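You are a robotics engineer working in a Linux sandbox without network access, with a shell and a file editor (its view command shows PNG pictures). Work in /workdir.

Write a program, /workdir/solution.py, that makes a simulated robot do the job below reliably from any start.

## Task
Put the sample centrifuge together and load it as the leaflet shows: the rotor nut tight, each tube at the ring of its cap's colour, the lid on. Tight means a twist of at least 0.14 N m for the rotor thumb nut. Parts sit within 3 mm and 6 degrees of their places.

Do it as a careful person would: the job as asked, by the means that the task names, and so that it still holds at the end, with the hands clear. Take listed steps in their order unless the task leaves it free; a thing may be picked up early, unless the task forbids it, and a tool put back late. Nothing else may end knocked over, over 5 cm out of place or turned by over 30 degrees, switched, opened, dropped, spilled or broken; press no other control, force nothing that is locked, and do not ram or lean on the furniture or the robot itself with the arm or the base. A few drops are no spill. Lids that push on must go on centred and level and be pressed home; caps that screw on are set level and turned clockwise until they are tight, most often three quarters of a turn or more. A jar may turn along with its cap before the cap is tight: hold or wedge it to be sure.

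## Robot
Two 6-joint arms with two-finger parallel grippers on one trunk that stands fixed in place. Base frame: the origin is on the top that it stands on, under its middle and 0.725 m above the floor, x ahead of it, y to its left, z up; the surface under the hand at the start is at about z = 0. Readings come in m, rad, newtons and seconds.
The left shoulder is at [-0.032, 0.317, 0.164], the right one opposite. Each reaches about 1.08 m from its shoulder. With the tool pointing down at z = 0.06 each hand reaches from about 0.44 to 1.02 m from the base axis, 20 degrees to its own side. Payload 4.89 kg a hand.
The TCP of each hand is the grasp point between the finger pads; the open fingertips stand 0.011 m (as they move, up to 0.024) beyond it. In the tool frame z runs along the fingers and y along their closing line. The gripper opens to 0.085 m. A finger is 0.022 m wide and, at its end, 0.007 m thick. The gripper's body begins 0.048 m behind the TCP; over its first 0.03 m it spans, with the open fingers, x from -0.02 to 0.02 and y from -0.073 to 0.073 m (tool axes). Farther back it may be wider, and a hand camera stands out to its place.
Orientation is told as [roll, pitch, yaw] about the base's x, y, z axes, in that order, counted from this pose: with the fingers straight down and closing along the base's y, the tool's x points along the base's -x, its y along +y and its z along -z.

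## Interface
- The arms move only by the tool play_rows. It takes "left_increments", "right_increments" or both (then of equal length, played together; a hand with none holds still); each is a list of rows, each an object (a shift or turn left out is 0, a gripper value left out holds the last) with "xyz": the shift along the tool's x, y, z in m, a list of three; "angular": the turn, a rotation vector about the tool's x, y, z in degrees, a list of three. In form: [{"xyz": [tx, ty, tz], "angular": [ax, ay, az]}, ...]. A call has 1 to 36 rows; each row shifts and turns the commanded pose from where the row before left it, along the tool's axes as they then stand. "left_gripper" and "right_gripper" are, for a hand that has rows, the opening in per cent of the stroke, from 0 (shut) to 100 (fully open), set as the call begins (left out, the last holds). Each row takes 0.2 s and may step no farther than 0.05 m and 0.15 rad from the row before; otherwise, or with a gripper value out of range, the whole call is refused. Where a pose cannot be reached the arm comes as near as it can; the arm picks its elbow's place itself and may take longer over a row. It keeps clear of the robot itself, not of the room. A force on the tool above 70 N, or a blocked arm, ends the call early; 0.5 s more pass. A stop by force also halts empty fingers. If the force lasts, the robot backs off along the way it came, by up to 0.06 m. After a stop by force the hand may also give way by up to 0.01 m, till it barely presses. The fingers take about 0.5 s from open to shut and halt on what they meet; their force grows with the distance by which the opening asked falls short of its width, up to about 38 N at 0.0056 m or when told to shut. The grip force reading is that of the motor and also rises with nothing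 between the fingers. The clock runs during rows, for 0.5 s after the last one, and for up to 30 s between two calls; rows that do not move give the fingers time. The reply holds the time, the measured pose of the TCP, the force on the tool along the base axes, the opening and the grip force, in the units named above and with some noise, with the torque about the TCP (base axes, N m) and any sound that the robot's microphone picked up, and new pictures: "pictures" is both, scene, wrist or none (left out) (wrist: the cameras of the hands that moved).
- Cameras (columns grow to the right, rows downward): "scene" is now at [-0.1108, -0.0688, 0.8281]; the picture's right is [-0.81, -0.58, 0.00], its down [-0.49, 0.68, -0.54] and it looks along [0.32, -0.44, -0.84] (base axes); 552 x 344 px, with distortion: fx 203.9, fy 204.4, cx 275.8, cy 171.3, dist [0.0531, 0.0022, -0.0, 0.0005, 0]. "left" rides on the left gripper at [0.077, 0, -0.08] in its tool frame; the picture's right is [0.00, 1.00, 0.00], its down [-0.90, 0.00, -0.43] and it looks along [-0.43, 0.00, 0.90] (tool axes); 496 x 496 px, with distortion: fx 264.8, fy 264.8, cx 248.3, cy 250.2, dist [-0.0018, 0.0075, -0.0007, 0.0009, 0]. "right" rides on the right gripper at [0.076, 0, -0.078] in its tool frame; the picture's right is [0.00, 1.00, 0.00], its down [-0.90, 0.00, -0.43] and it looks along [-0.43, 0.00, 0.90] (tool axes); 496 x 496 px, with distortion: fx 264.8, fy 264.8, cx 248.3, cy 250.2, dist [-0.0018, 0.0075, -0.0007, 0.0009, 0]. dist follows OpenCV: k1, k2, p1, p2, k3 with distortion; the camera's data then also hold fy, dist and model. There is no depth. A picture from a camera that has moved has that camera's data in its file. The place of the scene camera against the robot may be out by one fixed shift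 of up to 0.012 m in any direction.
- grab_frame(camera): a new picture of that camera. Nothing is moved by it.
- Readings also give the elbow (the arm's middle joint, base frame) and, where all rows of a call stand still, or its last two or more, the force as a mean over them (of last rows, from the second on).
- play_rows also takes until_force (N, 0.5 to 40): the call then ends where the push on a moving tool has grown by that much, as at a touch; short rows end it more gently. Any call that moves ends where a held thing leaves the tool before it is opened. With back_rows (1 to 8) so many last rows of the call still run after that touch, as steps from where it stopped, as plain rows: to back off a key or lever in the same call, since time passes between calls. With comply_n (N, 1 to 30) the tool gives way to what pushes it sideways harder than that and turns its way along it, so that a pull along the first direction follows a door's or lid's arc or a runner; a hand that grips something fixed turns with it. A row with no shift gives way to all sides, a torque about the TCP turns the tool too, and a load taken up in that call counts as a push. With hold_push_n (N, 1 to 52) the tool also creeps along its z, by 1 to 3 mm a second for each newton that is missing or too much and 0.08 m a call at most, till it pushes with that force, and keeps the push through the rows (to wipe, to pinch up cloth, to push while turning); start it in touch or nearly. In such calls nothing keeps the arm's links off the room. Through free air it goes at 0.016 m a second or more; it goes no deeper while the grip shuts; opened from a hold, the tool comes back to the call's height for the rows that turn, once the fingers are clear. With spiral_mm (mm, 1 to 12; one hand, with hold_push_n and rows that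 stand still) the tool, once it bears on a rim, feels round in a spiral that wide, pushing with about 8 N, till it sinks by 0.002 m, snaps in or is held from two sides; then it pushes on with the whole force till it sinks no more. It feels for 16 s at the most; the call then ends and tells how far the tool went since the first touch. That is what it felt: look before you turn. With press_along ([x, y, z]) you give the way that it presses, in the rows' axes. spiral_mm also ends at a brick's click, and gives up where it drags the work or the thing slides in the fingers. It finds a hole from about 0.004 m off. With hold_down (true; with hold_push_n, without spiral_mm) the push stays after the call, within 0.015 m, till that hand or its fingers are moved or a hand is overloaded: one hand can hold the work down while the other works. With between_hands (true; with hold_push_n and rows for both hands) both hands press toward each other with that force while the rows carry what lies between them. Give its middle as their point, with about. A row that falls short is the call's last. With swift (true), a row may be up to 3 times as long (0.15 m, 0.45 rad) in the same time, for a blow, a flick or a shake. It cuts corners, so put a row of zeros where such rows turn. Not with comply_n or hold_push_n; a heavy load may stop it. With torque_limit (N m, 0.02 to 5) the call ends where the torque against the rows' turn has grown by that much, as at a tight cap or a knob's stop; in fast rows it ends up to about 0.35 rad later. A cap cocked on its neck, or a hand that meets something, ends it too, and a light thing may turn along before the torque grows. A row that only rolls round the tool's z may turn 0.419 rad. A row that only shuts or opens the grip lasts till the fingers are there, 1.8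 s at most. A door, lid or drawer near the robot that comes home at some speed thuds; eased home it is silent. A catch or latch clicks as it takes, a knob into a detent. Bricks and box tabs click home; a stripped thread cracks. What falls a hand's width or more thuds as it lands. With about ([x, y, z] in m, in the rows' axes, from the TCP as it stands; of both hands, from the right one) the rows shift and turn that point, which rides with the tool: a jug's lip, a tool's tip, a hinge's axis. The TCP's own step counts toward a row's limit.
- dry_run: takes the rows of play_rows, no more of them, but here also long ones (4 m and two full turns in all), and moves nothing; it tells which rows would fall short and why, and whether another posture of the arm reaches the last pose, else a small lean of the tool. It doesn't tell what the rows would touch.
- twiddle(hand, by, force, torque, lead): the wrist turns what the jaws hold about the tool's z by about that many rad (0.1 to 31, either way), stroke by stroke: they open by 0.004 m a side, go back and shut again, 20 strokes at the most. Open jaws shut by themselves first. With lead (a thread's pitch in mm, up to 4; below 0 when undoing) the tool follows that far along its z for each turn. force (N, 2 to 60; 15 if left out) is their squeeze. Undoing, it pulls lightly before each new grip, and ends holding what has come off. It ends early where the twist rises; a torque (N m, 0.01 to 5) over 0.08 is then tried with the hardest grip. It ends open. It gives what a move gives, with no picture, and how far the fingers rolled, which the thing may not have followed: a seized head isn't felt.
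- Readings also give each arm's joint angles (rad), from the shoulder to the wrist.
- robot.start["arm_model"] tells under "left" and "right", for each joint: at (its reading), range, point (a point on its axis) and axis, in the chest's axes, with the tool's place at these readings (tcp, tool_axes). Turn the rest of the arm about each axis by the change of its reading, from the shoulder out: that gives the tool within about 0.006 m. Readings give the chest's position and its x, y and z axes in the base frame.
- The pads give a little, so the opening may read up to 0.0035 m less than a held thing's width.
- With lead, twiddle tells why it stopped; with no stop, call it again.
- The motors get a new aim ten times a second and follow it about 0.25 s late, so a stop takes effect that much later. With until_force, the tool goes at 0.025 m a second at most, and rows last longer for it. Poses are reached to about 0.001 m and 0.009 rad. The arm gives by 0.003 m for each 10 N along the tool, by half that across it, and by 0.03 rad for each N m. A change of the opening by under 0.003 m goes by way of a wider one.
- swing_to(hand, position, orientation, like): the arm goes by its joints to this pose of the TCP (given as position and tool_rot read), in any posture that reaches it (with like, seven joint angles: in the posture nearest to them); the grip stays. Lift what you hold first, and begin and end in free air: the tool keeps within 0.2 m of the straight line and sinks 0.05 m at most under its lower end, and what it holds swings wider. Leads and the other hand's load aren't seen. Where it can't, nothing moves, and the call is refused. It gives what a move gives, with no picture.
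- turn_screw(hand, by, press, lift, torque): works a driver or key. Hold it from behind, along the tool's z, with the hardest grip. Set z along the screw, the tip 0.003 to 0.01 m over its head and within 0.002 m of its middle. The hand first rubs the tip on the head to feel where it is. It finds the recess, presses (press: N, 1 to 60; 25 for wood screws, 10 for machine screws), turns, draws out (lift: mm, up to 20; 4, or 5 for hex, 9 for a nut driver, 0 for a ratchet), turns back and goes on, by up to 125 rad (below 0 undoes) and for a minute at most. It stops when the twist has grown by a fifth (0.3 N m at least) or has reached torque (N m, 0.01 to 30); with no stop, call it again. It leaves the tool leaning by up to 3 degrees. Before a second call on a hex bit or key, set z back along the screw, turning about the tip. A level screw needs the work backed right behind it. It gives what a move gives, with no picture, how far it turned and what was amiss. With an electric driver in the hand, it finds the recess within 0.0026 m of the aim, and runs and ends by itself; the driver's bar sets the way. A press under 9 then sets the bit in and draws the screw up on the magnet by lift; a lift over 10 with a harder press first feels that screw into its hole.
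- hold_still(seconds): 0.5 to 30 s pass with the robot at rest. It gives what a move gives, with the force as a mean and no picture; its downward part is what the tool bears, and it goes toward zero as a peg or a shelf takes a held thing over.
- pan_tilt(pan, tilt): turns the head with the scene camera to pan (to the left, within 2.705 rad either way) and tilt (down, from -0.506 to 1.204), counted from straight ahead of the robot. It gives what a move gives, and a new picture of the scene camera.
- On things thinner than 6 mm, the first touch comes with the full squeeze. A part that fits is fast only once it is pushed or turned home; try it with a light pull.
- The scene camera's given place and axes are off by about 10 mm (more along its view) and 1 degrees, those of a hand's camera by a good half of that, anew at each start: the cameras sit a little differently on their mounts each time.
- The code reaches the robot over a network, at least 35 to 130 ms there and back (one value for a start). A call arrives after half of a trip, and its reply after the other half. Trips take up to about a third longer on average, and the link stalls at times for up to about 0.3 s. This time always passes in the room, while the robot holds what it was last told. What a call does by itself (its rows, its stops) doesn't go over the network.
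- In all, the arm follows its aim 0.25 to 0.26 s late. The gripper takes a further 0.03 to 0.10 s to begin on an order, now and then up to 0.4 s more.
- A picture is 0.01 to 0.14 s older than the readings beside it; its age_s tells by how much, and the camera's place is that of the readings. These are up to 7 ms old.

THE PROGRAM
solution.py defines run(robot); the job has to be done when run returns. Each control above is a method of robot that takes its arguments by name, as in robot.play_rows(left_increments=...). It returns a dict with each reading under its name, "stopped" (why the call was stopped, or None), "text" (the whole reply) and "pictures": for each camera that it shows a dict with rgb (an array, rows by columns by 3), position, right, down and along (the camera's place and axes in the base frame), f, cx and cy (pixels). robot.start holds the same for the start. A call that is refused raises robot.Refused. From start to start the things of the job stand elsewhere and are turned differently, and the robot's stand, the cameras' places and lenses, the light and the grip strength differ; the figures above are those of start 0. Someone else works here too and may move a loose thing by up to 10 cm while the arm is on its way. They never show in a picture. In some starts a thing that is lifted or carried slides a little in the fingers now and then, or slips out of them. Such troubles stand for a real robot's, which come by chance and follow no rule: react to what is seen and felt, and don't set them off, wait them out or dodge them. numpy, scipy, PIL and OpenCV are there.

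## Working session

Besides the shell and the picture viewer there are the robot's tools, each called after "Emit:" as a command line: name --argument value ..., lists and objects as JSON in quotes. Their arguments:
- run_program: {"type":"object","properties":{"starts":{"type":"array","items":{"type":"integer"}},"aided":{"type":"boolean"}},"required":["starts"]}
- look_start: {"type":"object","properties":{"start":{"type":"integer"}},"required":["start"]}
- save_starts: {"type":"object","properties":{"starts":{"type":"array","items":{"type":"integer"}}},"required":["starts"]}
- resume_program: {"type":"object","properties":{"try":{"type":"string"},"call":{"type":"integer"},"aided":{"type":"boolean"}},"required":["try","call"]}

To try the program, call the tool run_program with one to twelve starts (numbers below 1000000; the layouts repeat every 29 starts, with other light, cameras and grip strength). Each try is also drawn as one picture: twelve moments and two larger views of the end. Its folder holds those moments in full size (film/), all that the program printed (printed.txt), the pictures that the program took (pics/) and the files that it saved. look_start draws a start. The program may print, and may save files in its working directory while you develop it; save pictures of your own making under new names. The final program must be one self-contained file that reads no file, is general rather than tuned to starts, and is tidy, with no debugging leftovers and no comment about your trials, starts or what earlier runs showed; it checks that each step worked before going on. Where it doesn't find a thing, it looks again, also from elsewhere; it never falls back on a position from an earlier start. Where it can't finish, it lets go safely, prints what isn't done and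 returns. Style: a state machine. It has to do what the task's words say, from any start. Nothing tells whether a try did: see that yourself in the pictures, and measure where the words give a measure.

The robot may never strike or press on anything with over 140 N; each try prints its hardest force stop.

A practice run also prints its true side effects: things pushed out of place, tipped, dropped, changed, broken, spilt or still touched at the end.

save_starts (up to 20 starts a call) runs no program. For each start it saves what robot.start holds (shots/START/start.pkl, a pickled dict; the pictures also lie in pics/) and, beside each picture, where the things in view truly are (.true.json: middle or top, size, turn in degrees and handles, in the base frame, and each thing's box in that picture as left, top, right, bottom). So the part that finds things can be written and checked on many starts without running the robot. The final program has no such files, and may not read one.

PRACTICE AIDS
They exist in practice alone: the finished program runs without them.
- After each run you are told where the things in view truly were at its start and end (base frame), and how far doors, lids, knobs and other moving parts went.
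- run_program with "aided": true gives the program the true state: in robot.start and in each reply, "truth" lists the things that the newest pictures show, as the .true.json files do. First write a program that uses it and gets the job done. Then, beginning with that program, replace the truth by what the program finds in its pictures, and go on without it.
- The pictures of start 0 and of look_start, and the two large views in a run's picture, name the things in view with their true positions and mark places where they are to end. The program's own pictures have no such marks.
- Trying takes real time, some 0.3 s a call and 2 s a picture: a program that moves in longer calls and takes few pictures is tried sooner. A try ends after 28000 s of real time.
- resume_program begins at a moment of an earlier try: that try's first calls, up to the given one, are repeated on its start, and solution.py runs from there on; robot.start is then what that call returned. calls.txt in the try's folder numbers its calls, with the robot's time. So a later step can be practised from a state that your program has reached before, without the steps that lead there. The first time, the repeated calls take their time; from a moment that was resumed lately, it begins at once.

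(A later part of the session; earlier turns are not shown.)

```bash
cd /workdir; cat src/ca_parts.py src/cb_fit.py
```

```text
# ---------------------------------------------------------------- the parts

TOP, FOOT, HOLE, NEAR, FAR = range(5)   # a circle is the rim of a top, foot or hole, or shows toward or off the camera
RING_PITCH = 0.047              # distance of the rotor's rings from its axis
RING_ANGLES = np.radians([90, 270, 30, 210, 150, 330])      # from the slot, in opposite pairs
COLOURS = ("red", "yellow", "blue")
ROTOR_TOP = 0.111               # z of the rings, once the rotor is on
NUT_TIGHT = 0.138               # z of the nut's underside, once it is screwed down
BENCH = (-0.1, 0.72)            # the range of x that the bench covers
HUES = {"red": (0.0, 0.25), "yellow": (0.85, 0.3), "green": (2.3, 0.35), "blue": (3.9, 0.3)}


@dataclass(frozen=True, eq=False)
class Kind:
    """A sort of part. Heights count from its underside."""
    name: str
    count: int
    radius: float
    height: float
    marks: tuple                # circles to find it by: radius, height, weight
    circles: tuple              # edges to measure it by: radius, height, side
    flanks: tuple = ()          # more of them, along its sides: radius, lower and upper height
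    collar: float = 0.0         # height at which a wider top begins, which may hide what is under it
    profile: tuple = ()         # of a part that can fall over: its circles and flanks as they show from the side
    lies: tuple = ()            # of such a part when it lies: z of the middle of its underside, and its axis's lean
    width: float = 0.0          # between the fingers
    hold: float = 0.0           # height of the middle of the grip
    bite: float = 0.0           # how far the fingertips reach past that
    floor: float = -1.0         # height of what the fingertips must stay above
    stands: float = 0.0         # z of the underside at the start
    enters: float = 0.0         # z of the underside where it first meets its seat
    sits: float = 0.0           # z of the underside when it is home


BASE = Kind("base", 1, 0.089, 0.103,
            marks=((0.0781, 0.103, 0.35), (0.0835, 0.103, 0.35), (0.0199, 0.049, 0.3)),
            circles=((0.0779, 0.1032, TOP), (0.0832, 0.1032, TOP), (0.0198, 0.0488, TOP)))
ROTOR = Kind("rotor", 1, 0.066, 0.026,
             marks=((0.066, 0.005, 1.0),),
             circles=((0.0659, 0.0079, FAR), (0.0661, 0.0008, NEAR)),
             width=0.034, hold=0.018, bite=0.0085, floor=0.008, enters=0.154, sits=0.103)
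WASHER = Kind("washer", 1, 0.016, 0.009,
              marks=((0.016, 0.009, 0.55), (0.0044, 0.009, 0.45)),
              circles=((0.0161, 0.0088, TOP), (0.0044, 0.0089, TOP), (0.016, -0.0003, NEAR)),
              width=0.0315, hold=0.005, bite=0.004, floor=0.0, enters=0.154, sits=0.129)
NUT = Kind("nut", 1, 0.016, 0.016,
           marks=((0.0155, 0.016, 0.55), (0.0042, 0.016, 0.45)),
           circles=((0.016, 0.015, FAR), (0.0043, 0.016, TOP), (0.016, 0.0057, NEAR)),
           width=0.032, hold=0.01, bite=0.007, floor=0.0, enters=0.154, sits=0.146)
BUCKET = Kind("bucket", 6, 0.0142, 0.063,
              marks=((0.014, 0.0635, 0.5), (0.0097, 0.0635, 0.5)),
              circles=((0.0139, 0.0633, TOP), (0.0098, 0.0634, HOLE), (0.011, 0.004, NEAR)),
              flanks=((0.011, 0.005, 0.048),), collar=0.053,
              profile=(((0.0139, 0.0633, TOP), (0.0098, 0.0634, HOLE), (0.0139, 0.053, NEAR),
                      (0.011, 0.0042, NEAR), (0.0072, 0.0, FOOT)),
                       ((0.011, 0.005, 0.048), (0.0139, 0.055, 0.0615))),
              lies=(0.0108, 1.515),
              width=0.028, hold=0.058, bite=0.009, enters=0.111, sits=0.0575)
TUBE = Kind("tube", 6, 0.01, 0.1,
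            marks=((0.01, 0.1, 1.0),),
            circles=((0.0099, 0.0997, TOP), (0.01, 0.0845, NEAR), (0.0063, 0.007, NEAR)),
            flanks=((0.008, 0.035, 0.072),), collar=0.0845,
            profile=(((0.0099, 0.0997, TOP), (0.01, 0.0845, NEAR)), ((0.008, 0.018, 0.078), (0.01, 0.087, 0.098))),
            lies=(0.0078, 1.545),
            width=0.0204, hold=0.092, bite=0.012, stands=0.006, enters=0.1205, sits=0.062)
LID = Kind("lid", 1, 0.089, 0.1,
           marks=((0.0865, 0.004, 0.4), (0.0868, 0.0735, 0.25), (0.0136, 0.1003, 0.35)),
           circles=((0.0884, 0.001, NEAR), (0.0836, 0.0077, NEAR), (0.0836, 0.001, FAR), (0.0883, 0.0077, FAR),
                    (0.0863, 0.0739, FAR), (0.0138, 0.0997, FAR)),
           width=0.028, hold=0.088, bite=0.011, floor=0.074, enters=0.103, sits=0.095)
KINDS = (BASE, ROTOR, WASHER, NUT, BUCKET, TUBE, LID)


def ring_middles():
    return np.array([point(RING_PITCH * heading(angle), 0.008) for angle in RING_ANGLES])


def circle(radius, z, count=24):
    angles = (np.arange(count) + 0.5) * 2 * math.pi / count
    return np.column_stack([radius * np.cos(angles), radius * np.sin(angles), np.full(count, z)])


def outline(kind, eye):
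    """Points and tangents of a part's edges, as they show to an eye given in the part's frame."""
    points, tangents = [], []
    off_axis = math.hypot(eye[0], eye[1])
    circles, flanks = kind.circles, kind.flanks
    if kind.profile and eye[2] - kind.height < 0.45 * off_axis:
        circles, flanks = kind.profile
    for radius, z, side in circles:
        outward = circle(1.0, 0.0, 60 if radius > 0.05 else 28 if radius > 0.005 else 16)
        rim = radius * outward + z * UP
        facing = ((eye - rim) * outward).sum(1) / np.linalg.norm(eye - rim, axis=1)
        from_above = np.full(len(rim), eye[2] - z > 0.2 * off_axis)
        shown = {TOP: from_above | (facing > 0.1), FOOT: (z - eye[2] > 0.2 * off_axis) | (facing > 0.1),
                 HOLE: from_above, NEAR: facing > 0.1, FAR: facing < 0.0}[side]
        points.append(rim[shown])
        tangents.append(np.cross(UP, outward[shown]))
    for (radius, low, high), side in itertools.product(flanks if off_axis > 0.02 else (), (1, -1)):
        foot = radius * heading(bearing(eye) + side * math.acos(radius / off_axis))
        points.append(foot + np.outer(np.linspace(low, high, 2 + int((high - low) / 0.0053)), UP))
        tangents += [UP] * len(points[-1])
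    if kind is ROTOR:
        points += [middle + circle(0.018, 0.0) for middle in ring_middles()]
        tangents += [np.cross(UP, circle(1.0, 0.0))] * len(RING_ANGLES)
    if kind is BASE:
        for quarter, (tang, length) in enumerate([(0.0086, 0.003), (0.0055, 0.0062)] * 2):
            out, along = heading(quarter * math.pi / 2), heading((quarter + 1) * math.pi / 2)
            points += [tang * out + step * along + 0.127 * UP for step in np.linspace(-length, length, 8)]
            points += [0.095 * out + side * step * along + 0.047 * UP
                       for step in np.linspace(0.068, 0.086, 5) for side in (1, -1)]
            tangents += [along] * 18
    points, tangents = np.vstack(points), np.vstack(tangents)
    if kind.collar and eye[2] > kind.height:
        at_collar = points + (eye - points) * (kind.collar - points[:, 2:]) / (eye[2] - points[:, 2:])
        shown = (points[:, 2] >= kind.collar) | (np.hypot(at_collar[:, 0], at_collar[:, 1]) > kind.radius)
        return points[shown], tangents[shown]
    return points, tangents


def lying_place(kind, xy, yaw):
    """The place of a part that lies with its middle at this point and its top toward this bearing."""
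    z, lean = kind.lies
    axes = Rotation.from_euler("ZY", [yaw, lean]).as_matrix()
    return Place(point(np.subtract(xy[:2], kind.height / 2 * axes[:2, 2]), z), axes)


def reversed_place(kind, place):
    return lying_place(kind, place.at(kind.height / 2 * UP), bearing(-place.axes[:, 2]))


def at_rest(kind, place):
    """The nearest place in which a part stands or lies on the bench."""
    if place.axes[2, 2] < 0.5:
        return lying_place(kind, place.at(kind.height / 2 * UP), bearing(place.axes[:, 2]))
    return Place.upright(place.origin, kind.stands, place.yaw)


def balls_of(kind, place):
    """Balls that hold a part."""
    size = min(kind.radius + 0.002, 0.022)
    rim = circle(max(kind.radius - size, 0.0), 0.0, 12 if kind.radius > size else 1)
    end = min(size, kind.height / 2) if kind.radius > size else 0.4 * min(size, kind.height)
    levels = np.linspace(end, kind.height - end, math.ceil(kind.height / (1.5 * size)))
    middles = place.at(np.vstack([rim + level * UP for level in levels]))
    return np.column_stack([middles, np.full(len(middles), size)])


# ---------------------------------------------------------------- measuring by edges

PAD_EDGES = np.array([[(0.0107, 0.0450, 0.0081), (0.0107, 0.0485, 0.0081)],
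                      [(0.0080, 0.0425, 0.0105), (-0.005, 0.0425, 0.0105)],
                      [(-0.0107, 0.04265, 0.003), (-0.0107, 0.04265, -0.022)]])     # of an open finger, tool frame


class Fit(NamedTuple):
    place: Place
    mount: np.ndarray
    match: float        # share of the outline in view that lies on edges of the pictures
    shown: float        # share of the outline that is in view
    hits: int           # how many points of the outline lie on edges


def nearest_edges(view, camera, points, tangents, reach):
    """For points of an outline: the edge pixel across each, the normal there, and whether that edge is clear."""
    pixels = view.project(points, camera)
    along = view.project(points + 1e-4 * tangents, camera) - pixels
    normals = along[:, ::-1] * (-1, 1) / (np.linalg.norm(along, axis=1, keepdims=True) + 1e-9)
    steps = np.arange(-reach - 1.5, reach + 1.6, 0.25)
    across = (pixels[:, None] + steps[:, None] * normals[:, None]).astype(np.float32)
    colours = cv2.remap(view.tones, across[..., 0], across[..., 1], cv2.INTER_LINEAR)
    slopes, steps = np.linalg.norm(colours[:, 8:] - colours[:, :-8], axis=2), steps[4:-4]
    before, here, after = slopes[:, :-4], slopes[:, 2:-2], slopes[:, 4:]
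    crests = np.where((here >= before) & (here >= after), here * (1 - 0.6 * (steps[2:-2] / reach) ** 2), 0)
    best = (np.arange(len(points)), crests.argmax(axis=1))
    bend = np.minimum(before[best] - 2 * here[best] + after[best], -1e-9)
    offsets = steps[2:-2][best[1]] + np.clip(0.25 * (before[best] - after[best]) / bend, -0.25, 0.25)
    return pixels + offsets[:, None] * normals, normals, crests[best] > 0.03


def support(view, kind, place, changes):
    """For each of many changes of a place, how well the picture's edges run along the part's outline."""
    points, tangents = outline(kind, (view.eye - place.origin) @ place.axes)
    if not len(points):
        return np.zeros(len(changes))
    turns, pivot = Rotation.from_rotvec(changes[:, 3:]).inv().as_matrix(), kind.hold * UP
    pixels, ahead = (view.project(place.at((local - pivot) @ turns + pivot + changes[:, None, :3])).astype(np.float32)
                     for local in (points, points + 1e-3 * tangents))
    angle = 2 * np.arctan2(*np.moveaxis(ahead - pixels, -1, 0))
    real, imaginary = (cv2.remap(part, pixels, None, cv2.INTER_LINEAR) for part in view.edges)
    return (real * np.cos(angle) - imaginary * np.sin(angle)).mean(axis=1)


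def likely_fits(view, kind, place, changes, slack):
    """The fits that start from the most promising of these changes of a place."""
    scores = support(view, kind, place, changes)
    scale = np.where(np.greater(slack, 0), slack, 1.0)
    for _ in range(5):
        change = changes[scores.argmax()]
        scores[np.abs((changes - change) / scale).max(axis=1) < 1.2] = -1
        yield fit([view], kind, place.changed(change, kind.hold), slack, reaches=(3, 2, 1.5))


def pad_outline(view):
    """Points and tangents of the edges of the wide open fingers."""
    starts, ends = view.tool.at(np.vstack([PAD_EDGES, PAD_EDGES * (1, -1, 1)]).swapaxes(0, 1))
    tangents = (ends - starts) / np.linalg.norm(ends - starts, axis=1, keepdims=True)
    return np.vstack(np.linspace(starts, ends, 10)), np.tile(tangents, (10, 1))


def fit(views, kind, place, slack, mount_slack=None, reaches=(4, 2.5, 1.5), above=-1.0):
    """Fit a part's outline, as far as it is above the given z, to pictures.

    slack tells how far the place may be off, in shifts along and turns about the part's axes.
    With mount_slack, the mount of the camera that took all the pictures is fitted too, also by the open fingers.
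    """
    slack = np.concatenate([slack, np.zeros(6) if mount_slack is None else mount_slack])
    free = np.flatnonzero(slack)

    def model(values):
        change = np.zeros(12)
        change[free] = values * slack[free]
        return place.changed(change[:6], kind.hold), [view.mount + change[6:] for view in views]

    def misses(values, matches):
        guess, mounts = model(values)
        return np.concatenate([
            ((views[index].project(guess.at(points) if on_part else points, views[index].given.changed(mounts[index]))
              - pixels) * normals).sum(1) for index, on_part, points, pixels, normals in matches])

    values = np.zeros(len(free))
    for reach in reaches:
        guess, mounts = model(values)
        matches, shown = [], []
        for index, view in enumerate(views):
            camera = view.given.changed(mounts[index])
            points, tangents = outline(kind, (camera.origin - guess.origin) @ guess.axes)
            if not len(points):
                return Fit(guess, mounts[0], 0.0, 0.0, 0)
            high = guess.at(points)[:, 2] > above
            pixels, normals, found = nearest_edges(view, camera, guess.at(points), tangents @ guess.axes.T, reach)
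            seen = view.free(view.project(guess.at(points), camera))
            found &= seen & high
            matches.append((index, True, points[found], pixels[found], normals[found]))
            shown.extend(seen[high])
            if mount_slack is not None:
                points, tangents = pad_outline(view)
                pixels, normals, found = nearest_edges(view, camera, points, tangents, reach)
                matches.append((index, False, points[found], pixels[found], normals[found]))
        for _ in range(4 if len(free) else 0):
            miss = misses(values, matches)
            slopes = np.column_stack([misses(values + step, matches) - miss for step in 1e-3 * np.eye(len(free))]) / 1e-3
            weights = 1 / ((reach / 4) ** 2 + miss ** 2)
            values = values - np.linalg.solve(slopes.T * weights @ slopes + np.eye(len(free)),
                                              slopes.T * weights @ miss + values)
    guess, mounts = model(values)
    hits = np.count_nonzero(np.abs(misses(values, [match for match in matches if match[1]])) < 0.7)
    return Fit(guess, mounts[0], hits / max(sum(shown), 1), float(np.mean(shown)), hits)
```

```bash
cd /workdir; cat src/cc_find.py
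```

```text
# ---------------------------------------------------------------- finding the parts

@dataclass(eq=False)
class Thing:
    """A part on the bench."""
    kind: Kind
    place: Place
    score: float
    colour: str = ""

    @property
    def xy(self):
        return self.place.at(self.kind.height / 2 * UP)[:2]

    @property
    def lying(self):
        return self.place.axes[2, 2] < 0.5

    @property
    def sure(self):
        return self.score > (0.4 if self.kind.radius > 0.05 else 0.85)

    def cylinders(self):
        """Upright cylinders (x, y, radius, top) that hold it."""
        kind, z = self.kind, self.place.origin[2]
        if kind is BASE:
            corners = self.place.at(circle(0.1, 0.05, 4))
            return [(*self.xy, kind.radius, kind.height), (*self.xy, 0.06, 0.163),
                    *((x, y, 0.036, top) for x, y, top in corners)]
        if kind in (ROTOR, LID):
            return [(*self.xy, kind.radius, z + kind.floor), (*self.xy, kind.width / 2, z + kind.height)]
        if self.lying:
            axis = self.place.at(np.outer(np.linspace(0.005, kind.height - 0.005, 6), UP))
            return [(x, y, kind.radius, 2 * kind.radius) for x, y, _ in axis]
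        return [(*self.xy, kind.radius, z + kind.height)]


def chroma(rgb):
    """Hue angle and saturation."""
    red, green, blue = np.moveaxis(rgb, -1, 0)
    return np.arctan2(0.866 * (green - blue), red - (green + blue) / 2), 1 - rgb.min(-1) / (rgb.max(-1) + 0.02)


def tinted(rgb, colour, least=0.3):
    hue, saturation = chroma(rgb)
    middle, spread = HUES[colour]
    return (np.abs(wrap(hue - middle)) < spread) & (saturation > least)


def band(view, middle, inner, outer, count=24):
    """Colours on a level annulus, by radius and angle."""
    return view.colours(middle + np.linspace(inner, outer, 3)[:, None, None] * circle(1.0, 0.0, count))[0]


def edge_field(view, xs, ys, z):
    """The doubled direction of the edges in a level plane, of length near 1 where they are clear."""
    pixels = view.project(grid(xs, ys, z)).astype(np.float32)
    tones = cv2.remap(view.tones, pixels, None, cv2.INTER_LINEAR)
    return doubled_edges(tones, 0.144 * (xs[1] - xs[0])) * view.free(pixels)


def roundness(field, radius, spread):
    """At each cell, how well the edges follow a circle round it. Lengths are in cells."""
    reach = math.ceil(radius + 2 * spread)
    x, y = np.mgrid[-reach:reach + 1, -reach:reach + 1]
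    ring = np.exp(-0.5 * ((np.hypot(x, y) - radius) / spread) ** 2)
    angle = 2 * np.arctan2(x, y)
    return sum(cv2.filter2D(part, -1, (ring * wave(angle) / ring.sum()).astype(np.float32),
                            borderType=cv2.BORDER_CONSTANT) for part, wave in zip(field, (np.cos, np.sin)))


def brightness(colours):
    return float(np.median(colours.mean(-1))) + 0.01


def rotor_pattern(view, origin):
    """The yaw of the slot, which lies across the red rings, and how well the rings' colours fit it."""
    yaws = np.radians(np.arange(0, 180, 3))
    rims = ring_middles()[:, None] + circle(0.015, 0.0, 12)
    points = np.array([Place.upright(origin, origin[2], yaw).at(rims) for yaw in yaws])
    colours = view.colours(points.reshape(len(yaws), -1, 3))[0].reshape(len(yaws), 3, -1, 3)
    red, yellow, blue = (tinted(colours, colour).mean(2) for colour in COLOURS)
    shares = (red[:, 0] + np.maximum(yellow[:, 1] + blue[:, 2], blue[:, 1] + yellow[:, 2])) / 3
    weights = np.maximum(shares - 0.7 * shares.max(), 0)
    return float(np.angle(weights @ np.exp(2j * yaws)) / 2), float(shares.max())


def cap_colour(colours):
    """How clearly these colours are those of a tube's cap, from 0 to 1, and of which."""
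    share, colour = max((tinted(colours, colour, 0.25).mean(), colour) for colour in COLOURS)
    return ramp(share, 0.5, 0.9), colour


def unpainted(colours):
    """1 if these colours may be those of bare steel, which mirrors grey and the walls' blue."""
    return ramp(max(tinted(colours, colour).mean() for colour in ("red", "yellow", "green")), 0.5, 0.2)


def likeness(view, kind, place):
    """How well the colours fit this kind of part, from 0 to 1, and a tube's colour."""
    origin, top = place.origin, place.at(kind.height * UP)
    if place.axes[2, 2] < 0.5:
        colours = view.colours(place.at(grid([0.0], np.linspace(-0.005, 0.005, 5), 0.0)
                                        + np.linspace(-0.004, 0.004, 5)[:, None, None] * UP + kind.hold * UP))[0]
        return cap_colour(colours) if kind is TUBE else (unpainted(colours), "")
    if kind is ROTOR:
        return ramp(rotor_pattern(view, origin)[1], 0.15, 0.4), ""
    if kind is TUBE:
        return cap_colour(band(view, top, 0.001, 0.007))
    if kind in (WASHER, NUT):
        hole, face = band(view, top, 0.0, 0.002), band(view, top, 0.0075, 0.013)
        level = brightness(face)
        pierced = np.linalg.norm(hole.mean((0, 1)) - face.mean((0, 1))) / level
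        uneven = np.linalg.norm(face[0].mean(0) - face[-1].mean(0)) / level
        glare = 0.7 * ramp(level / brightness(band(view, top, 0.021, 0.026)), 1.1, 1.3) * (kind is WASHER)
        paint = ramp(tinted(face, "green" if kind is NUT else "yellow", 0.2).mean(), 0.5, 0.9)
        return max(paint, glare) * ramp(pierced - uneven, 0.0, 0.2), ""
    if kind is BUCKET:
        inside, rim, beside = (band(view, top, *radii) for radii in ((0.002, 0.0075), (0.011, 0.013), (0.017, 0.021)))
        hollow = ramp(max(brightness(rim), brightness(beside)) / brightness(inside), 0.95, 1.3)
        in_rack = ramp(brightness(beside), 1.15, 1.4) * ramp(brightness(rim) / brightness(beside), 1.1, 1.0)
        grey_inside, grey_rim = (ramp(np.median(chroma(part)[1]), 0.45, 0.25) for part in (inside, rim))
        plain = unpainted(rim) * max(grey_inside, 0.8 * grey_rim, 0.7)
        return hollow * plain * (1 - 0.5 * in_rack) * ramp(brightness(beside), 0.15, 0.4), ""
    dark, wide = band(view, top, 0.007, 0.011), band(view, origin + 0.06 * UP, 0.035, 0.055)
    warmth = float(np.median((wide[..., 0] - wide[..., 2]) / (wide.mean(-1) + 0.01)))
    tone = ramp(warmth, -0.03, 0.03) if kind is BASE else ramp(warmth, 0.06, 0.0)
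    return tone * ramp(brightness(wide) / brightness(dark), 1.1, 1.5), ""


def window(middle, reach, step):
    """x and y of a square grid round a point, as far as it lies over the bench."""
    span = np.arange(-reach, reach + step, step)
    xs = middle[0] + span
    return xs[(xs > BENCH[0]) & (xs < BENCH[1])], middle[1] + span


def peaks(scores, spacing, least):
    """The cells where the scores peak, best first."""
    cells = np.argwhere((scores == maximum_filter(scores, int(spacing) | 1)) & (scores > least))
    return cells[np.argsort(-scores[tuple(cells.T)])]


def find(view, kind, middle=None, reach=0.42, z=None):
    """Upright parts of one kind that a picture seems to show, within reach of the middle, best first."""
    z = kind.stands if z is None else z
    middle = view.ground((248, 220), z) if middle is None else middle
    step = 0.0025 if kind.radius > 0.05 else 0.0014 if reach > 0.2 else 0.001
    xs, ys = window(middle, reach + kind.radius + 0.004, step)
    if len(xs) < 3:
        return []
    fields = {height: edge_field(view, xs, ys, z + height) for height in {mark[1] for mark in kind.marks}}
    scores = sum(share * roundness(fields[height], radius / step, 0.8) for radius, height, share in kind.marks)
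    things = []
    for i, j in peaks(scores, kind.radius / step, 0.22)[:80]:
        place = Place.upright((xs[i], ys[j]), z)
        if apart(place.origin, middle) <= reach and np.linalg.norm(place.origin - view.eye) < 0.62:
            like, colour = likeness(view, kind, place)
            if like * scores[i, j] > 0.2:
                yaw = rotor_pattern(view, place.origin)[0] if kind is ROTOR else 0.0
                things.append(Thing(kind, Place.upright(place.origin, z, yaw), like * float(scores[i, j]), colour))
    return sorted(things, key=lambda thing: -thing.score)


def likeness_of_profile(field, kind, yaw, step):
    """At each cell, how well the edges follow a part that lies there: its profile, and streaks that end with it."""
    place, reach = lying_place(kind, (0, 0), yaw), math.ceil((0.5 * kind.height + 0.03) / step)
    points, tangents = outline(kind, (UP - place.origin) @ place.axes)
    groups = [(1.0, points * (1, 1.08, 1), tangents)]
    for weight, low, high in ((0.6, 0.005, kind.height - 0.005), (-0.25, -0.02, -0.005),
                              (-0.25, kind.height + 0.005, kind.height + 0.02)):
        streaks = np.mgrid[0:1, -0.01:0.01:15j, low:high:40j].reshape(3, -1).T
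        groups.append((weight, streaks, np.tile(UP, (len(streaks), 1))))
    kernel = np.zeros((2 * reach + 1, 2 * reach + 1), np.complex64)
    for weight, points, tangents in groups:
        cells, along = np.rint(place.at(points)[:, :2] / step).astype(int) + reach, tangents @ place.axes.T
        np.add.at(kernel, tuple(cells.T), weight * np.exp(2j * np.arctan2(-along[:, 1], along[:, 0])) / len(cells))
    return sum(cv2.filter2D(part, -1, cv2.GaussianBlur(wave, (0, 0), 0.8), borderType=cv2.BORDER_CONSTANT)
               for part, wave in zip(field, (kernel.real, kernel.imag)))


def find_lying(view, kind, middle=None, reach=0.33, odds=None):
    """Parts of one kind that a picture seems to show fallen over, within reach of the middle, best first.

    odds weighs the cells of the bench as they show in a view.
    """
    middle, step = view.eye if middle is None else middle, 0.0014
    xs, ys = window(middle, reach + kind.height / 2, step)
    if not kind.lies or len(xs) < 3:
        return []
    field = edge_field(view, xs, ys, kind.radius)
    best, yaws = np.zeros((2, len(xs), len(ys)), np.float32)
    for yaw in np.radians(np.arange(0, 360, 7.5)):
        scores = likeness_of_profile(field, kind, yaw, step)
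        best, yaws = np.maximum(best, scores), np.where(scores > best, yaw, yaws)
    if odds:
        best *= odds(view, grid(xs, ys, 0.0))
    things = []
    for i, j in peaks(best, 15, 0.25):
        if len(things) < 8 and apart((xs[i], ys[j]), middle) <= reach:
            place = lying_place(kind, (xs[i], ys[j]), yaws[i, j])
            like, colour = max(likeness(view, kind, each) for each in (place, reversed_place(kind, place)))
            if like > 0.5:
                seen = remeasured(view, Thing(kind, place, like, colour))
                score = like * float(best[i, j]) * ramp(seen.match, 0.1, 0.7) * (seen.shown > 0.7)
                things.append(Thing(kind, seen.place, score, colour))
    return sorted((thing for thing in things if thing.score > 0.25), key=lambda thing: -thing.score)


def remeasured(view, thing):
    """The best fit of a thing within a few millimetres of its supposed place; of a lying one, either way round."""
    kind, steps = thing.kind, np.linspace(-0.005, 0.005, 11)
    if thing.lying:
        places = thing.place, reversed_place(kind, thing.place)
        spans, slack = (0, steps, 1.6 * steps, 25 * steps, 0, 0), (0, 0.002, 0.002, 0.06, 0, 0)
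    else:
        places = [thing.place]
        spans, slack = (steps, steps, 0, 0, 0, 0), (0.002, 0.002, 0, 0, 0, 0.05 * (kind is ROTOR))
    fits = []
    for place in places:
        changes = np.stack(np.meshgrid(*spans), axis=-1).reshape(-1, 6)
        seen = max(likely_fits(view, kind, place, changes, slack), key=lambda each: each.match)
        like, colour = likeness(view, kind, seen.place) if kind is TUBE else (1.0, "")
        fits.append(seen._replace(place=at_rest(kind, seen.place),
                                  match=seen.match * (like > 0 and colour == thing.colour)))
    return max(fits, key=lambda each: each.match)


def fuse(sightings, kind):
    """Weigh what several pictures show of one kind: each that has the place in view counts for or against.

    One clear sighting keeps a find as a doubtful one, however the others vote.
    """
    seeds = sorted((thing for _, things in sightings for thing in things), key=lambda thing: -thing.score)

    def same(one, other):
        near = 0.025 if kind.radius > 0.05 else 0.01 if one.lying else 0.005
        return apart(one.xy, other.xy) < near and one.lying == other.lying

    fused = []
    for seed in seeds[:150]:
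        if any(same(seed, thing) for thing in fused):
            continue
        top, votes, spots = seed.place.at(kind.marks[0][1] * UP), [], []
        for view, things in sightings:
            alike = [thing for thing in things if same(thing, seed) and thing.colour == seed.colour]
            trust = ramp(np.linalg.norm(top - view.eye), 0.7, 0.35)
            if alike:
                votes.append((trust * (alike[0].score - 0.25), (top - view.eye)[:2] / (top - view.eye)[2]))
                spots.append((alike[0].xy, trust * alike[0].score + 1e-6))
            elif view.shows(top + circle(kind.radius, 0.0, 8)):
                votes.append((-0.3 * trust, None))
        score, slants = 0.0, []
        for vote, slant in sorted(votes, key=lambda item: -item[0]):
            repeated = slant is not None and any(np.linalg.norm(slant - other) < 0.3 for other in slants)
            score += 0.2 * vote if repeated else vote
            slants += [] if slant is None else [slant]
        score = max(score, 0.3 * (max(vote for vote, _ in votes) - 0.2))
        shift = np.average([spot for spot, _ in spots], axis=0, weights=[weight for _, weight in spots]) - seed.xy
        fused.append(Thing(kind, seed.place._replace(origin=seed.place.origin + point(shift, 0)), score, seed.colour))
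    kept = []
    for thing in sorted(fused, key=lambda thing: -thing.score):
        if thing.score > 0 and all(apart(thing.xy, other.xy) > 1.8 * kind.radius for other in kept):
            kept.append(thing)
    return kept


def mount_from(views, rotor):
    """The camera's mount that makes its pictures of the rotor agree, or None if they do not."""
    seen = []
    for view in views:
        things = [thing for lift in (-0.014, -0.005, 0.005, 0.014)
                  for thing in find(view, ROTOR, rotor.origin, 0.13, rotor.origin[2] + lift)]
        if things:
            guess = max(things, key=lambda thing: thing.score).place
            alone = fit([view], ROTOR, guess, (0.005, 0.005, 0.01, 0.02, 0.02, 0.05), reaches=(6, 4, 2.5, 1.5))
            if alone.match > 0.6:
                seen.append((view, alone.place))
    if len(seen) < 4:
        return None
    first = seen[0][1]
    start, rings = Place.upright(first.origin, rotor.origin[2], first.yaw), ring_middles()
    pixels = [view.project(place.at(rings if abs(wrap(place.yaw - first.yaw)) < 1.57 else rings * (-1, -1, 1)))
              for view, place in seen]
    mount_slack = np.array([0.006, 0.006, 0.01, 0.012, 0.012, 0.012])

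    def misses(values):
        points = start.changed(np.array([*values[6:9], 0, 0, values[9]])).at(rings)
        off = [view.project(points, view.given.changed(values[:6])) - known for (view, _), known in zip(seen, pixels)]
        return np.concatenate([np.ravel(off) / 0.3, values[:6] / mount_slack, [values[8] / 0.001]])

    values = least_squares(misses, np.zeros(10), x_scale=0.01).x
    trial = [View(view.picture, view.given, values[:6], view.tool, view.opening) for view, _ in seen]
    joint = fit(trial, ROTOR, start.changed(np.array([*values[6:9], 0, 0, values[9]])),
                (0.002, 0.002, 0.001, 0, 0, 0.02), mount_slack)
    return joint.mount if joint.match > 0.7 else None


def with_best_tilt(view, kind, seen, was, closing, slack):
    """A fit of a long part is ruled by its top: swing it about that, and no farther from its old tilt than it pays."""
    swung = [fit([view], kind, seen.place.changed(np.r_[0, 0, 0, tilt * closing], kind.height), slack, reaches=(3, 2, 1.5))
             for tilt in np.arange(-0.3, 0.31, 0.04) if kind.collar]
    return max([seen, *swung],
               key=lambda each: each.hits * each.match - 100 * np.linalg.norm(each.place.axes[:, 2] - was.axes[:, 2]))


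def in_hand(view, kind, held):
    """How a held part sits: as it was taken, unless a slid place fits the picture much better."""
    frame = Place(*view.tool)
    was = held.carried_by(frame)
    if kind is ROTOR:
        tight, loose = (0.002, 0.002, 0.002, 0.03, 0.03, 0.05), (0.003, 0.003, 0.003, 0.08, 0.08, 0.08)
    else:
        tight, loose = (0.0005, 0.0007, 0.0005, 0.005, 0.015, 0), (0.0015, 0.0007, 0.0015, 0.01, 0.05, 0)
    best = fit([view], kind, was, tight, reaches=(3, 2, 1.5))
    if best.match < 0.8:
        closing = frame.axes[:, 1] @ was.axes
        outs, ups, tilts = np.mgrid[-0.009:0.0091:0.001, -0.012:0.0161:0.001, -0.4:0.41:0.04].reshape(3, -1, 1)
        changes = np.hstack([outs * np.cross(closing, UP) + ups * UP, tilts * closing])
        better = [slid for slid in likely_fits(view, kind, was, changes, loose)
                  if slid.hits > best.hits and slid.match > max(best.match + 0.15, 0.5)]
        if better:
            best = with_best_tilt(view, kind, max(better, key=lambda slid: slid.match), was, closing, tight)
    return best._replace(place=best.place.within(frame))


def is_home(views, kind, seat, colour):
    """Whether the pictures show a part on this seat, and a tube with a cap of this colour."""
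    seen = fit(views, kind, seat, (0.0015, 0.0015, 0, 0, 0, 0), above=ROTOR_TOP * (kind is not LID))
    if kind in (WASHER, NUT, TUBE):
        like, tint = max(likeness(view, kind, seen.place) for view in views)
        if like < 0.3 or tint != colour:
            return False
    return seen.match > 0.45 and apart(seen.place.origin, seat.origin) < 0.0025
```

Emit:
run_program --starts '[221,222,223,224,225,226,227]'

```text
start 221: the program ran to its end; ended at 978 s after 336 calls; force stops 0; side effects: none; picture: runs/051_start221/film.png
truly, at the start (base frame, m): rotor middle [0.276, 0.231, 0.013], turned -87.0 degrees; clamp washer middle [0.371, 0.338, 0.005], turned -113.0 degrees; steel bucket middle [0.463, -0.053, 0.032], turned -98.0 degrees; red capped tube middle [0.365, -0.26, 0.056], turned -90.0 degrees; steel bucket middle [0.471, 0.018, 0.032], turned -105.0 degrees; blue capped tube middle [0.365, -0.137, 0.056], turned -90.0 degrees; steel bucket middle [0.181, -0.258, 0.032], turned -46.0 degrees; yellow capped tube middle [0.365, -0.178, 0.056], turned -90.0 degrees; steel bucket middle [0.489, -0.194, 0.032], turned -91.0 degrees; red capped tube middle [0.365, -0.342, 0.056], turned -90.0 degrees; steel bucket middle [0.31, -0.274, 0.032], turned 115.0 degrees; blue capped tube middle [0.365, -0.219, 0.056], turned -90.0 degrees; steel bucket middle [0.103, -0.048, 0.032], turned 124.0 degrees; yellow capped tube middle [0.365, -0.301, 0.056], turned -90.0 degrees; dome lid middle [0.514, 0.272, 0.05], turned -10.0 degrees; rotor thumb nut middle [0.302, 0.337, 0.008], turned 121.0 degrees
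truly, at the end (base frame, m): rotor middle [0.33, 0.01, 0.116], turned -90.0 degrees; clamp washer middle [0.329, 0.01, 0.134], turned -145.0 degrees; steel bucket middle [0.353, -0.03, 0.09], turned 13.0 degrees; red capped tube middle [0.375, 0.01, 0.112], turned -178.0 degrees; steel bucket middle [0.306, -0.031, 0.09], turned -81.0 degrees; blue capped tube middle [0.306, -0.032, 0.112], turned 179.0 degrees; steel bucket middle [0.306, 0.05, 0.09], turned 138.0 degrees; yellow capped tube middle [0.353, -0.029, 0.112], turned -67.0 degrees; steel bucket middle [0.283, 0.01, 0.09], turned 72.0 degrees; red capped tube middle [0.283, 0.01, 0.112], turned -176.0 degrees; steel bucket middle [0.376, 0.01, 0.09], turned 109.0 degrees; blue capped tube middle [0.353, 0.05, 0.112], turned -49.0 degrees; steel bucket middle [0.353, 0.051, 0.09], turned -17.0 degrees; yellow capped tube middle [0.307, 0.051, 0.112], turned 36.0 degrees; dome lid middle [0.33, 0.01, 0.145], turned -52.0 degrees; rotor thumb nut middle [0.33, 0.01, 0.146], turned 65.0 degrees
Done: the centrifuge is loaded and shut.
calls 336 time 977.8 pics 71 cpu 125 MB 530

start 222: the program ran to its end; ended at 937 s after 320 calls; force stops 0; side effects: none; picture: runs/051_start222/film.png
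truly, at the start (base frame, m): rotor middle [0.243, 0.212, 0.013], turned -67.0 degrees; clamp washer middle [0.09, 0.269, 0.005], turned -99.0 degrees; steel bucket middle [0.081, 0.039, 0.032], turned 40.0 degrees; red capped tube middle [0.315, -0.26, 0.056], turned -90.0 degrees; steel bucket middle [0.255, -0.218, 0.032], turned -157.0 degrees; blue capped tube middle [0.315, -0.137, 0.056], turned -90.0 degrees; steel bucket middle [0.099, -0.144, 0.032], turned -52.0 degrees; yellow capped tube middle [0.315, -0.178, 0.056], turned -90.0 degrees; steel bucket middle [0.401, -0.269, 0.032], turned 137.0 degrees; red capped tube middle [0.315, -0.342, 0.056], turned -90.0 degrees; steel bucket middle [0.134, -0.024, 0.032], turned -81.0 degrees; blue capped tube middle [0.315, -0.219, 0.056], turned -90.0 degrees; steel bucket middle [0.4, -0.16, 0.032], turned 119.0 degrees; yellow capped tube middle [0.315, -0.301, 0.056], turned -90.0 degrees; dome lid middle [0.474, 0.261, 0.05], turned -86.0 degrees; rotor thumb nut middle [0.251, 0.34, 0.008], turned -179.0 degrees
truly, at the end (base frame, m): rotor middle [0.28, 0.01, 0.116], turned -93.0 degrees; clamp washer middle [0.28, 0.01, 0.134], turned 172.0 degrees; steel bucket middle [0.305, 0.05, 0.09], turned 71.0 degrees; red capped tube middle [0.326, 0.008, 0.112], turned 175.0 degrees; steel bucket middle [0.259, 0.052, 0.09], turned -40.0 degrees; blue capped tube middle [0.256, -0.028, 0.112], turned 175.0 degrees; steel bucket middle [0.255, -0.029, 0.09], turned -85.0 degrees; yellow capped tube middle [0.301, -0.03, 0.112], turned -62.0 degrees; steel bucket middle [0.326, 0.008, 0.09], turned 126.0 degrees; red capped tube middle [0.233, 0.013, 0.112], turned 168.0 degrees; steel bucket middle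 [0.301, -0.031, 0.09], turned 81.0 degrees; blue capped tube middle [0.305, 0.05, 0.112], turned -41.0 degrees; steel bucket middle [0.233, 0.012, 0.09], turned -85.0 degrees; yellow capped tube middle [0.259, 0.052, 0.112], turned 32.0 degrees; dome lid middle [0.28, 0.009, 0.145], turned -125.0 degrees; rotor thumb nut middle [0.28, 0.01, 0.146], turned 143.0 degrees
Done: the centrifuge is loaded and shut.
calls 320 time 936.9 pics 69 cpu 120 MB 536

start 223: the program ran to its end; ended at 1048 s after 350 calls; force stops 0; side effects: none; picture: runs/051_start223/film.png
truly, at the start (base frame, m): rotor middle [0.302, -0.288, 0.013], turned -85.0 degrees; clamp washer middle [0.513, -0.431, 0.005], turned 141.0 degrees; steel bucket middle [0.149, -0.52, 0.032], turned 121.0 degrees; red capped tube middle [0.365, -0.848, 0.056], turned -86.0 degrees; steel bucket middle [0.196, -0.752, 0.032], turned 29.0 degrees; blue capped tube middle [0.356, -0.725, 0.056], turned -86.0 degrees; yellow capped tube middle [0.359, -0.766, 0.056], turned -86.0 degrees; steel bucket middle [0.128, -0.602, 0.032], turned 31.0 degrees; blue capped tube middle [0.362, -0.807, 0.056], turned -86.0 degrees; steel bucket middle [0.538, -0.953, 0.032], turned -173.0 degrees; yellow capped tube middle [0.368, -0.889, 0.056], turned -86.0 degrees; dome lid middle [0.52, -0.288, 0.05], turned 179.0 degrees; rotor thumb nut middle [0.371, -0.158, 0.008], turned -106.0 degrees; centrifuge base middle [0.33, -0.54, 0.077], turned -90.0 degrees; teal filter middle [0.385, 0.004, 0.009], turned -90.0 degrees; rice jar middle [0.68, -0.06, 0.048], turned -104.0 degrees
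truly, at the end (base frame, m): rotor middle [0.33, -0.539, 0.116], turned -89.0 degrees; clamp washer middle [0.331, -0.54, 0.134], turned 129.0 degrees; steel bucket middle [0.353, -0.498, 0.09], turned -146.0 degrees; red capped tube middle [0.378, -0.538, 0.112], turned -1.0 degrees; steel bucket middle [0.355, -0.579, 0.09], turned 49.0 degrees; blue capped tube middle [0.308, -0.58, 0.112], turned -145.0 degrees; steel bucket middle [0.378, -0.538, 0.09], turned -176.0 degrees; yellow capped tube middle [0.305, -0.5, 0.112], turned 94.0 degrees; steel bucket middle [0.284, -0.54, 0.09], turned 139.0 degrees; red capped tube middle [0.285, -0.54, 0.112], turned -177.0 degrees; steel bucket middle [0.306, -0.499, 0.09], turned 33.0 degrees; blue capped tube middle [0.352, -0.498, 0.112], turned 42.0 degrees; steel bucket middle [0.308, -0.58, 0.09], turned 120.0 degrees; yellow capped tube middle [0.354, -0.579, 0.112], turned -73.0 degrees; dome lid middle [0.332, -0.54, 0.145], turned 133.0 degrees; rotor thumb nut middle [0.33, -0.54, 0.146], turned 170.0 degrees
Done: the centrifuge is loaded and shut.
calls 350 time 1048.1 pics 81 cpu 270 MB 369

start 224: the program ran to its end; ended at 958 s after 328 calls; force stops 0; side effects: none; picture: runs/051_start224/film.png
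truly, at the start (base frame, m): rotor middle [0.264, 0.1, 0.013], turned -85.0 degrees; clamp washer middle [0.124, 0.194, 0.005], turned 55.0 degrees; steel bucket middle [0.471, -0.366, 0.032], turned 2.0 degrees; red capped tube middle [0.365, -0.41, 0.056], turned -90.0 degrees; blue capped tube middle [0.365, -0.287, 0.056], turned -90.0 degrees; steel bucket middle [0.204, -0.273, 0.032], turned 163.0 degrees; yellow capped tube middle [0.365, -0.328, 0.056], turned -90.0 degrees; steel bucket middle [0.182, -0.566, 0.032], turned 33.0 degrees; red capped tube middle [0.365, -0.492, 0.056], turned -90.0 degrees; steel bucket middle [0.451, -0.488, 0.032], turned -69.0 degrees; blue capped tube middle [0.365, -0.369, 0.056], turned -90.0 degrees; steel bucket middle [0.424, -0.275, 0.032], turned 1.0 degrees; yellow capped tube middle [0.365, -0.451, 0.056], turned -90.0 degrees; dome lid middle [0.517, 0.09, 0.05], turned -79.0 degrees; rotor thumb nut middle [0.341, 0.252, 0.008], turned 170.0 degrees; cocoa jar middle [0.68, 0.15, 0.048], turned -76.0 degrees
truly, at the end (base frame, m): rotor middle [0.33, -0.14, 0.116], turned -91.0 degrees; clamp washer middle [0.33, -0.14, 0.134], turned 7.0 degrees; steel bucket middle [0.377, -0.14, 0.09], turned 7.0 degrees; red capped tube middle [0.285, -0.139, 0.112], turned 177.0 degrees; steel bucket middle [0.306, -0.181, 0.09], turned -70.0 degrees; blue capped tube middle [0.306, -0.181, 0.112], turned 155.0 degrees; steel bucket middle [0.352, -0.181, 0.09], turned 176.0 degrees; yellow capped tube middle [0.307, -0.1, 0.112], turned 117.0 degrees; steel bucket middle [0.354, -0.1, 0.09], turned 132.0 degrees; red capped tube middle [0.376, -0.14, 0.112], turned -3.0 degrees; steel bucket middle [0.284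, -0.139, 0.09], turned 139.0 degrees; blue capped tube middle [0.354, -0.1, 0.112], turned -10.0 degrees; steel bucket middle [0.307, -0.099, 0.09], turned -23.0 degrees; yellow capped tube middle [0.352, -0.18, 0.112], turned -114.0 degrees; dome lid middle [0.33, -0.141, 0.145], turned -102.0 degrees; rotor thumb nut middle [0.33, -0.14, 0.146], turned -159.0 degrees
approach: the right arm would fall short
approach: the right arm would fall short
Done: the centrifuge is loaded and shut.
calls 328 time 958.0 pics 71 cpu 117 MB 539

start 225: the program ran to its end; ended at 959 s after 327 calls; force stops 0; side effects: none; picture: runs/051_start225/film.png
truly, at the start (base frame, m): rotor middle [0.283, -0.225, 0.013], turned 163.0 degrees; clamp washer middle [0.15, -0.487, 0.005], turned 14.0 degrees; red capped tube middle [0.336, -0.75, 0.056], turned -97.0 degrees; steel bucket middle [0.158, -0.601, 0.032], turned -165.0 degrees; blue capped tube middle [0.351, -0.628, 0.056], turned -97.0 degrees; steel bucket middle [0.485, -0.537, 0.032], turned -64.0 degrees; yellow capped tube middle [0.346, -0.669, 0.056], turned -97.0 degrees; steel bucket middle [0.409, -0.659, 0.032], turned -170.0 degrees; red capped tube middle [0.327, -0.832, 0.056], turned -97.0 degrees; steel bucket middle [0.444, -0.608, 0.032], turned -23.0 degrees; blue capped tube middle [0.341, -0.709, 0.056], turned -97.0 degrees; steel bucket middle [0.097, -0.779, 0.032], turned 68.0 degrees; yellow capped tube middle [0.332, -0.791, 0.056], turned -97.0 degrees; dome lid middle [0.527, -0.123, 0.05], turned 174.0 degrees; rotor thumb nut middle [0.296, -0.098, 0.008], turned 86.0 degrees; purple filter middle [0.325, 0.048, 0.009], turned -90.0 degrees
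truly, at the end (base frame, m): rotor middle [0.33, -0.44, 0.116], turned 89.0 degrees; clamp washer middle [0.33, -0.44, 0.134], turned -165.0 degrees; steel bucket middle [0.307, -0.48, 0.09], turned 80.0 degrees; red capped tube middle [0.376, -0.44, 0.112], turned -3.0 degrees; steel bucket middle [0.353, -0.481, 0.09], turned 158.0 degrees; blue capped tube middle [0.355, -0.399, 0.112], turned 14.0 degrees; steel bucket middle [0.284, -0.439, 0.09], turned -59.0 degrees; yellow capped tube middle [0.353, -0.48, 0.112], turned -71.0 degrees; steel bucket middle [0.307, -0.399, 0.09], turned -25.0 degrees; red capped tube middle [0.284, -0.439, 0.112], turned -30.0 degrees; steel bucket middle [0.376, -0.44, 0.09], turned 68.0 degrees; blue capped tube middle [0.307, -0.48, 0.112], turned -157.0 degrees; steel bucket middle [0.354, -0.399, 0.09], turned 127.0 degrees; yellow capped tube middle [0.307, -0.4, 0.112], turned 91.0 degrees; dome lid middle [0.331, -0.439, 0.145], turned 127.0 degrees; rotor thumb nut middle [0.33, -0.44, 0.146], turned 50.0 degrees
Done: the centrifuge is loaded and shut.
calls 327 time 958.7 pics 74 cpu 116 MB 342

start 226: the program ran to its end; ended at 918 s after 311 calls; force stops 0; side effects: none; picture: runs/051_start226/film.png
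truly, at the start (base frame, m): rotor middle [0.267, -0.272, 0.013], turned -94.0 degrees; clamp washer middle [0.286, -0.115, 0.005], turned 35.0 degrees; steel bucket middle [0.427, -0.724, 0.032], turned -115.0 degrees; red capped tube middle [0.342, -0.804, 0.056], turned -86.0 degrees; steel bucket middle [0.14, -0.559, 0.032], turned 85.0 degrees; blue capped tube middle [0.334, -0.681, 0.056], turned -86.0 degrees; steel bucket middle [0.371, -0.962, 0.032], turned 157.0 degrees; yellow capped tube middle [0.337, -0.722, 0.056], turned -86.0 degrees; steel bucket middle [0.091, -0.85, 0.032], turned -169.0 degrees; red capped tube middle [0.348, -0.886, 0.056], turned -86.0 degrees; steel bucket middle [0.173, -0.99, 0.032], turned 86.0 degrees; blue capped tube middle [0.339, -0.763, 0.056], turned -86.0 degrees; steel bucket middle [0.078, -0.721, 0.032], turned -143.0 degrees; yellow capped tube middle [0.345, -0.845, 0.056], turned -86.0 degrees; dome lid middle [0.488, -0.32, 0.05], turned -101.0 degrees; rotor thumb nut middle [0.497, -0.151, 0.008], turned 134.0 degrees
truly, at the end (base frame, m): rotor middle [0.33, -0.54, 0.116], turned -94.0 degrees; clamp washer middle [0.33, -0.54, 0.134], turned -19.0 degrees; steel bucket middle [0.284, -0.537, 0.09], turned 111.0 degrees; red capped tube middle [0.283, -0.537, 0.112], turned 173.0 degrees; steel bucket middle [0.356, -0.501, 0.09], turned 162.0 degrees; blue capped tube middle [0.356, -0.501, 0.112], turned 14.0 degrees; steel bucket middle [0.31, -0.498, 0.09], turned -33.0 degrees; yellow capped tube middle [0.351, -0.581, 0.112], turned -72.0 degrees; steel bucket middle [0.351, -0.581, 0.09], turned -127.0 degrees; red capped tube middle [0.376, -0.543, 0.112], turned -1.0 degrees; steel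 bucket middle [0.376, -0.543, 0.09], turned 175.0 degrees; blue capped tube middle [0.305, -0.578, 0.112], turned -144.0 degrees; steel bucket middle [0.304, -0.579, 0.09], turned -148.0 degrees; yellow capped tube middle [0.31, -0.498, 0.112], turned 102.0 degrees; dome lid middle [0.33, -0.539, 0.145], turned -144.0 degrees; rotor thumb nut middle [0.33, -0.54, 0.146], turned 90.0 degrees
Done: the centrifuge is loaded and shut.
calls 311 time 917.7 pics 69 cpu 96 MB 538

start 227: the program ran to its end; ended at 928 s after 329 calls; force stops 0; side effects: none; picture: runs/051_start227/film.png
truly, at the start (base frame, m): rotor middle [0.188, 0.16, 0.013], turned -92.0 degrees; clamp washer middle [0.208, 0.299, 0.005], turned 60.0 degrees; steel bucket middle [0.491, 0.04, 0.032], turned -62.0 degrees; red capped tube middle [0.358, -0.35, 0.056], turned -90.0 degrees; steel bucket middle [0.138, -0.046, 0.032], turned 12.0 degrees; blue capped tube middle [0.357, -0.227, 0.056], turned -90.0 degrees; steel bucket middle [0.315, 0.096, 0.032], turned -9.0 degrees; yellow capped tube middle [0.357, -0.268, 0.056], turned -90.0 degrees; steel bucket middle [0.192, -0.009, 0.032], turned 47.0 degrees; red capped tube middle [0.358, -0.432, 0.056], turned -90.0 degrees; steel bucket middle [0.132, -0.094, 0.032], turned -81.0 degrees; blue capped tube middle [0.358, -0.309, 0.056], turned -90.0 degrees; steel bucket middle [0.151, -0.22, 0.032], turned 59.0 degrees; yellow capped tube middle [0.358, -0.391, 0.056], turned -90.0 degrees; dome lid middle [0.446, 0.177, 0.05], turned -89.0 degrees; rotor thumb nut middle [0.519, 0.324, 0.008], turned 164.0 degrees
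truly, at the end (base frame, m): rotor middle [0.33, -0.04, 0.116], turned -91.0 degrees; clamp washer middle [0.33, -0.04, 0.134], turned 69.0 degrees; steel bucket middle [0.377, -0.04, 0.09], turned -37.0 degrees; red capped tube middle [0.377, -0.04, 0.112], turned 2.0 degrees; steel bucket middle [0.307, 0.001, 0.09], turned 70.0 degrees; blue capped tube middle [0.354, 0.001, 0.112], turned -48.0 degrees; steel bucket middle [0.306, -0.08, 0.09], turned -14.0 degrees; yellow capped tube middle [0.352, -0.08, 0.112], turned 123.0 degrees; steel bucket middle [0.352, -0.08, 0.09], turned -23.0 degrees; red capped tube middle [0.284, -0.039, 0.112], turned 167.0 degrees; steel bucket middle [0.353, 0.0, 0.09], turned 55.0 degrees; blue capped tube middle [0.307, -0.08, 0.112], turned 159.0 degrees; steel bucket middle [0.283, -0.039, 0.09], turned -54.0 degrees; yellow capped tube middle [0.307, 0.0, 0.112], turned 55.0 degrees; dome lid middle [0.331, -0.04, 0.145], turned -117.0 degrees; rotor thumb nut middle [0.33, -0.04, 0.146], turned 117.0 degrees
Done: the centrifuge is loaded and shut.
calls 329 time 927.6 pics 71 cpu 124 MB 546
```

```bash
cd /workdir; ls runs/051_start221; for d in runs/049_* runs/050_* runs/051_* runs/045_*; do python3 - "$d" <<'E'
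import re,sys
t=open(sys.argv[1]+'/log.txt').read()
m=re.findall(r'  wall (\S+) base \[\s*(\S+)\s+(\S+)',t)
if len(m)>1:
    by=float(m[1][2]); print(sys.argv[1], 'begin %.3f measure %.3f'%(float(m[0][0])-by, float(m[1][0])-by), 'base', m[1][1], m[1][2])
E
done
```

```text
calls.txt
film
film.png
log.txt
pics
printed.txt
snaps.pkl
solution.py
views.pkl
runs/049_start1190 begin -0.520 measure -0.545 base 0.3298 -0.44
runs/049_start204 begin -0.552 measure -0.545 base 0.3303 -0.4398
runs/049_start206 begin -0.558 measure -0.545 base 0.2302 0.0099
runs/049_start209 begin -0.546 measure -0.545 base 0.33 0.0098
runs/049_start212 begin -0.550 measure -0.545 base 0.3301 -0.3398
runs/049_start213 begin -0.552 measure -0.545 base 0.3301 -0.04
runs/050_start214 begin -0.560 measure -0.545 base 0.3302 -0.34
runs/050_start215 begin -0.560 measure -0.560 base 0.3301 -0.0399
runs/050_start216 begin -0.554 measure -0.562 base 0.33 0.0101
runs/050_start217 begin -0.548 measure -0.545 base 0.28 -0.04
runs/050_start218 begin -0.556 measure -0.545 base 0.33 -0.0398
runs/050_start219 begin -0.548 measure -0.545 base 0.3301 -0.04
runs/050_start220 begin -0.562 measure -0.562 base 0.2801 0.0097
runs/051_start221 begin -0.550 measure -0.562 base 0.3299 0.01
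runs/051_start222 begin -0.558 measure -0.558 base 0.2801 0.0101
runs/051_start223 begin -0.562 measure -0.545 base 0.3301 -0.54
runs/051_start224 begin -0.556 measure -0.545 base 0.3301 -0.1397
runs/051_start225 begin -0.552 measure -0.545 base 0.3299 -0.4402
runs/051_start226 begin -0.564 measure -0.545 base 0.3299 -0.5401
runs/051_start227 begin -0.556 measure -0.560 base 0.33 -0.0399
runs/045_start200 begin -0.534 measure -0.545 base 0.2802 0.0101
runs/045_start201 begin -0.556 measure -0.545 base 0.3303 -0.5398
runs/045_start202 begin -0.560 measure -0.564 base 0.3301 -0.04
runs/045_start203 begin -0.552 measure -0.545 base 0.3302 -0.5401
runs/045_start205 begin -0.548 measure -0.552 base 0.3298 -0.04
runs/045_start206 begin -0.558 measure -0.545 base 0.2299 0.0097
runs/045_start207 begin -0.582 measure -0.552 base 0.3301 -0.4397
runs/045_start208 begin -0.550 measure -0.550 base 0.2801 0.0101
runs/045_start209 begin -0.546 measure -0.545 base 0.3299 0.0098
runs/045_start210 begin -0.558 measure -0.545 base 0.2801 0.0099
runs/045_start211 begin -0.554 measure -0.545 base 0.33 0.0102
```

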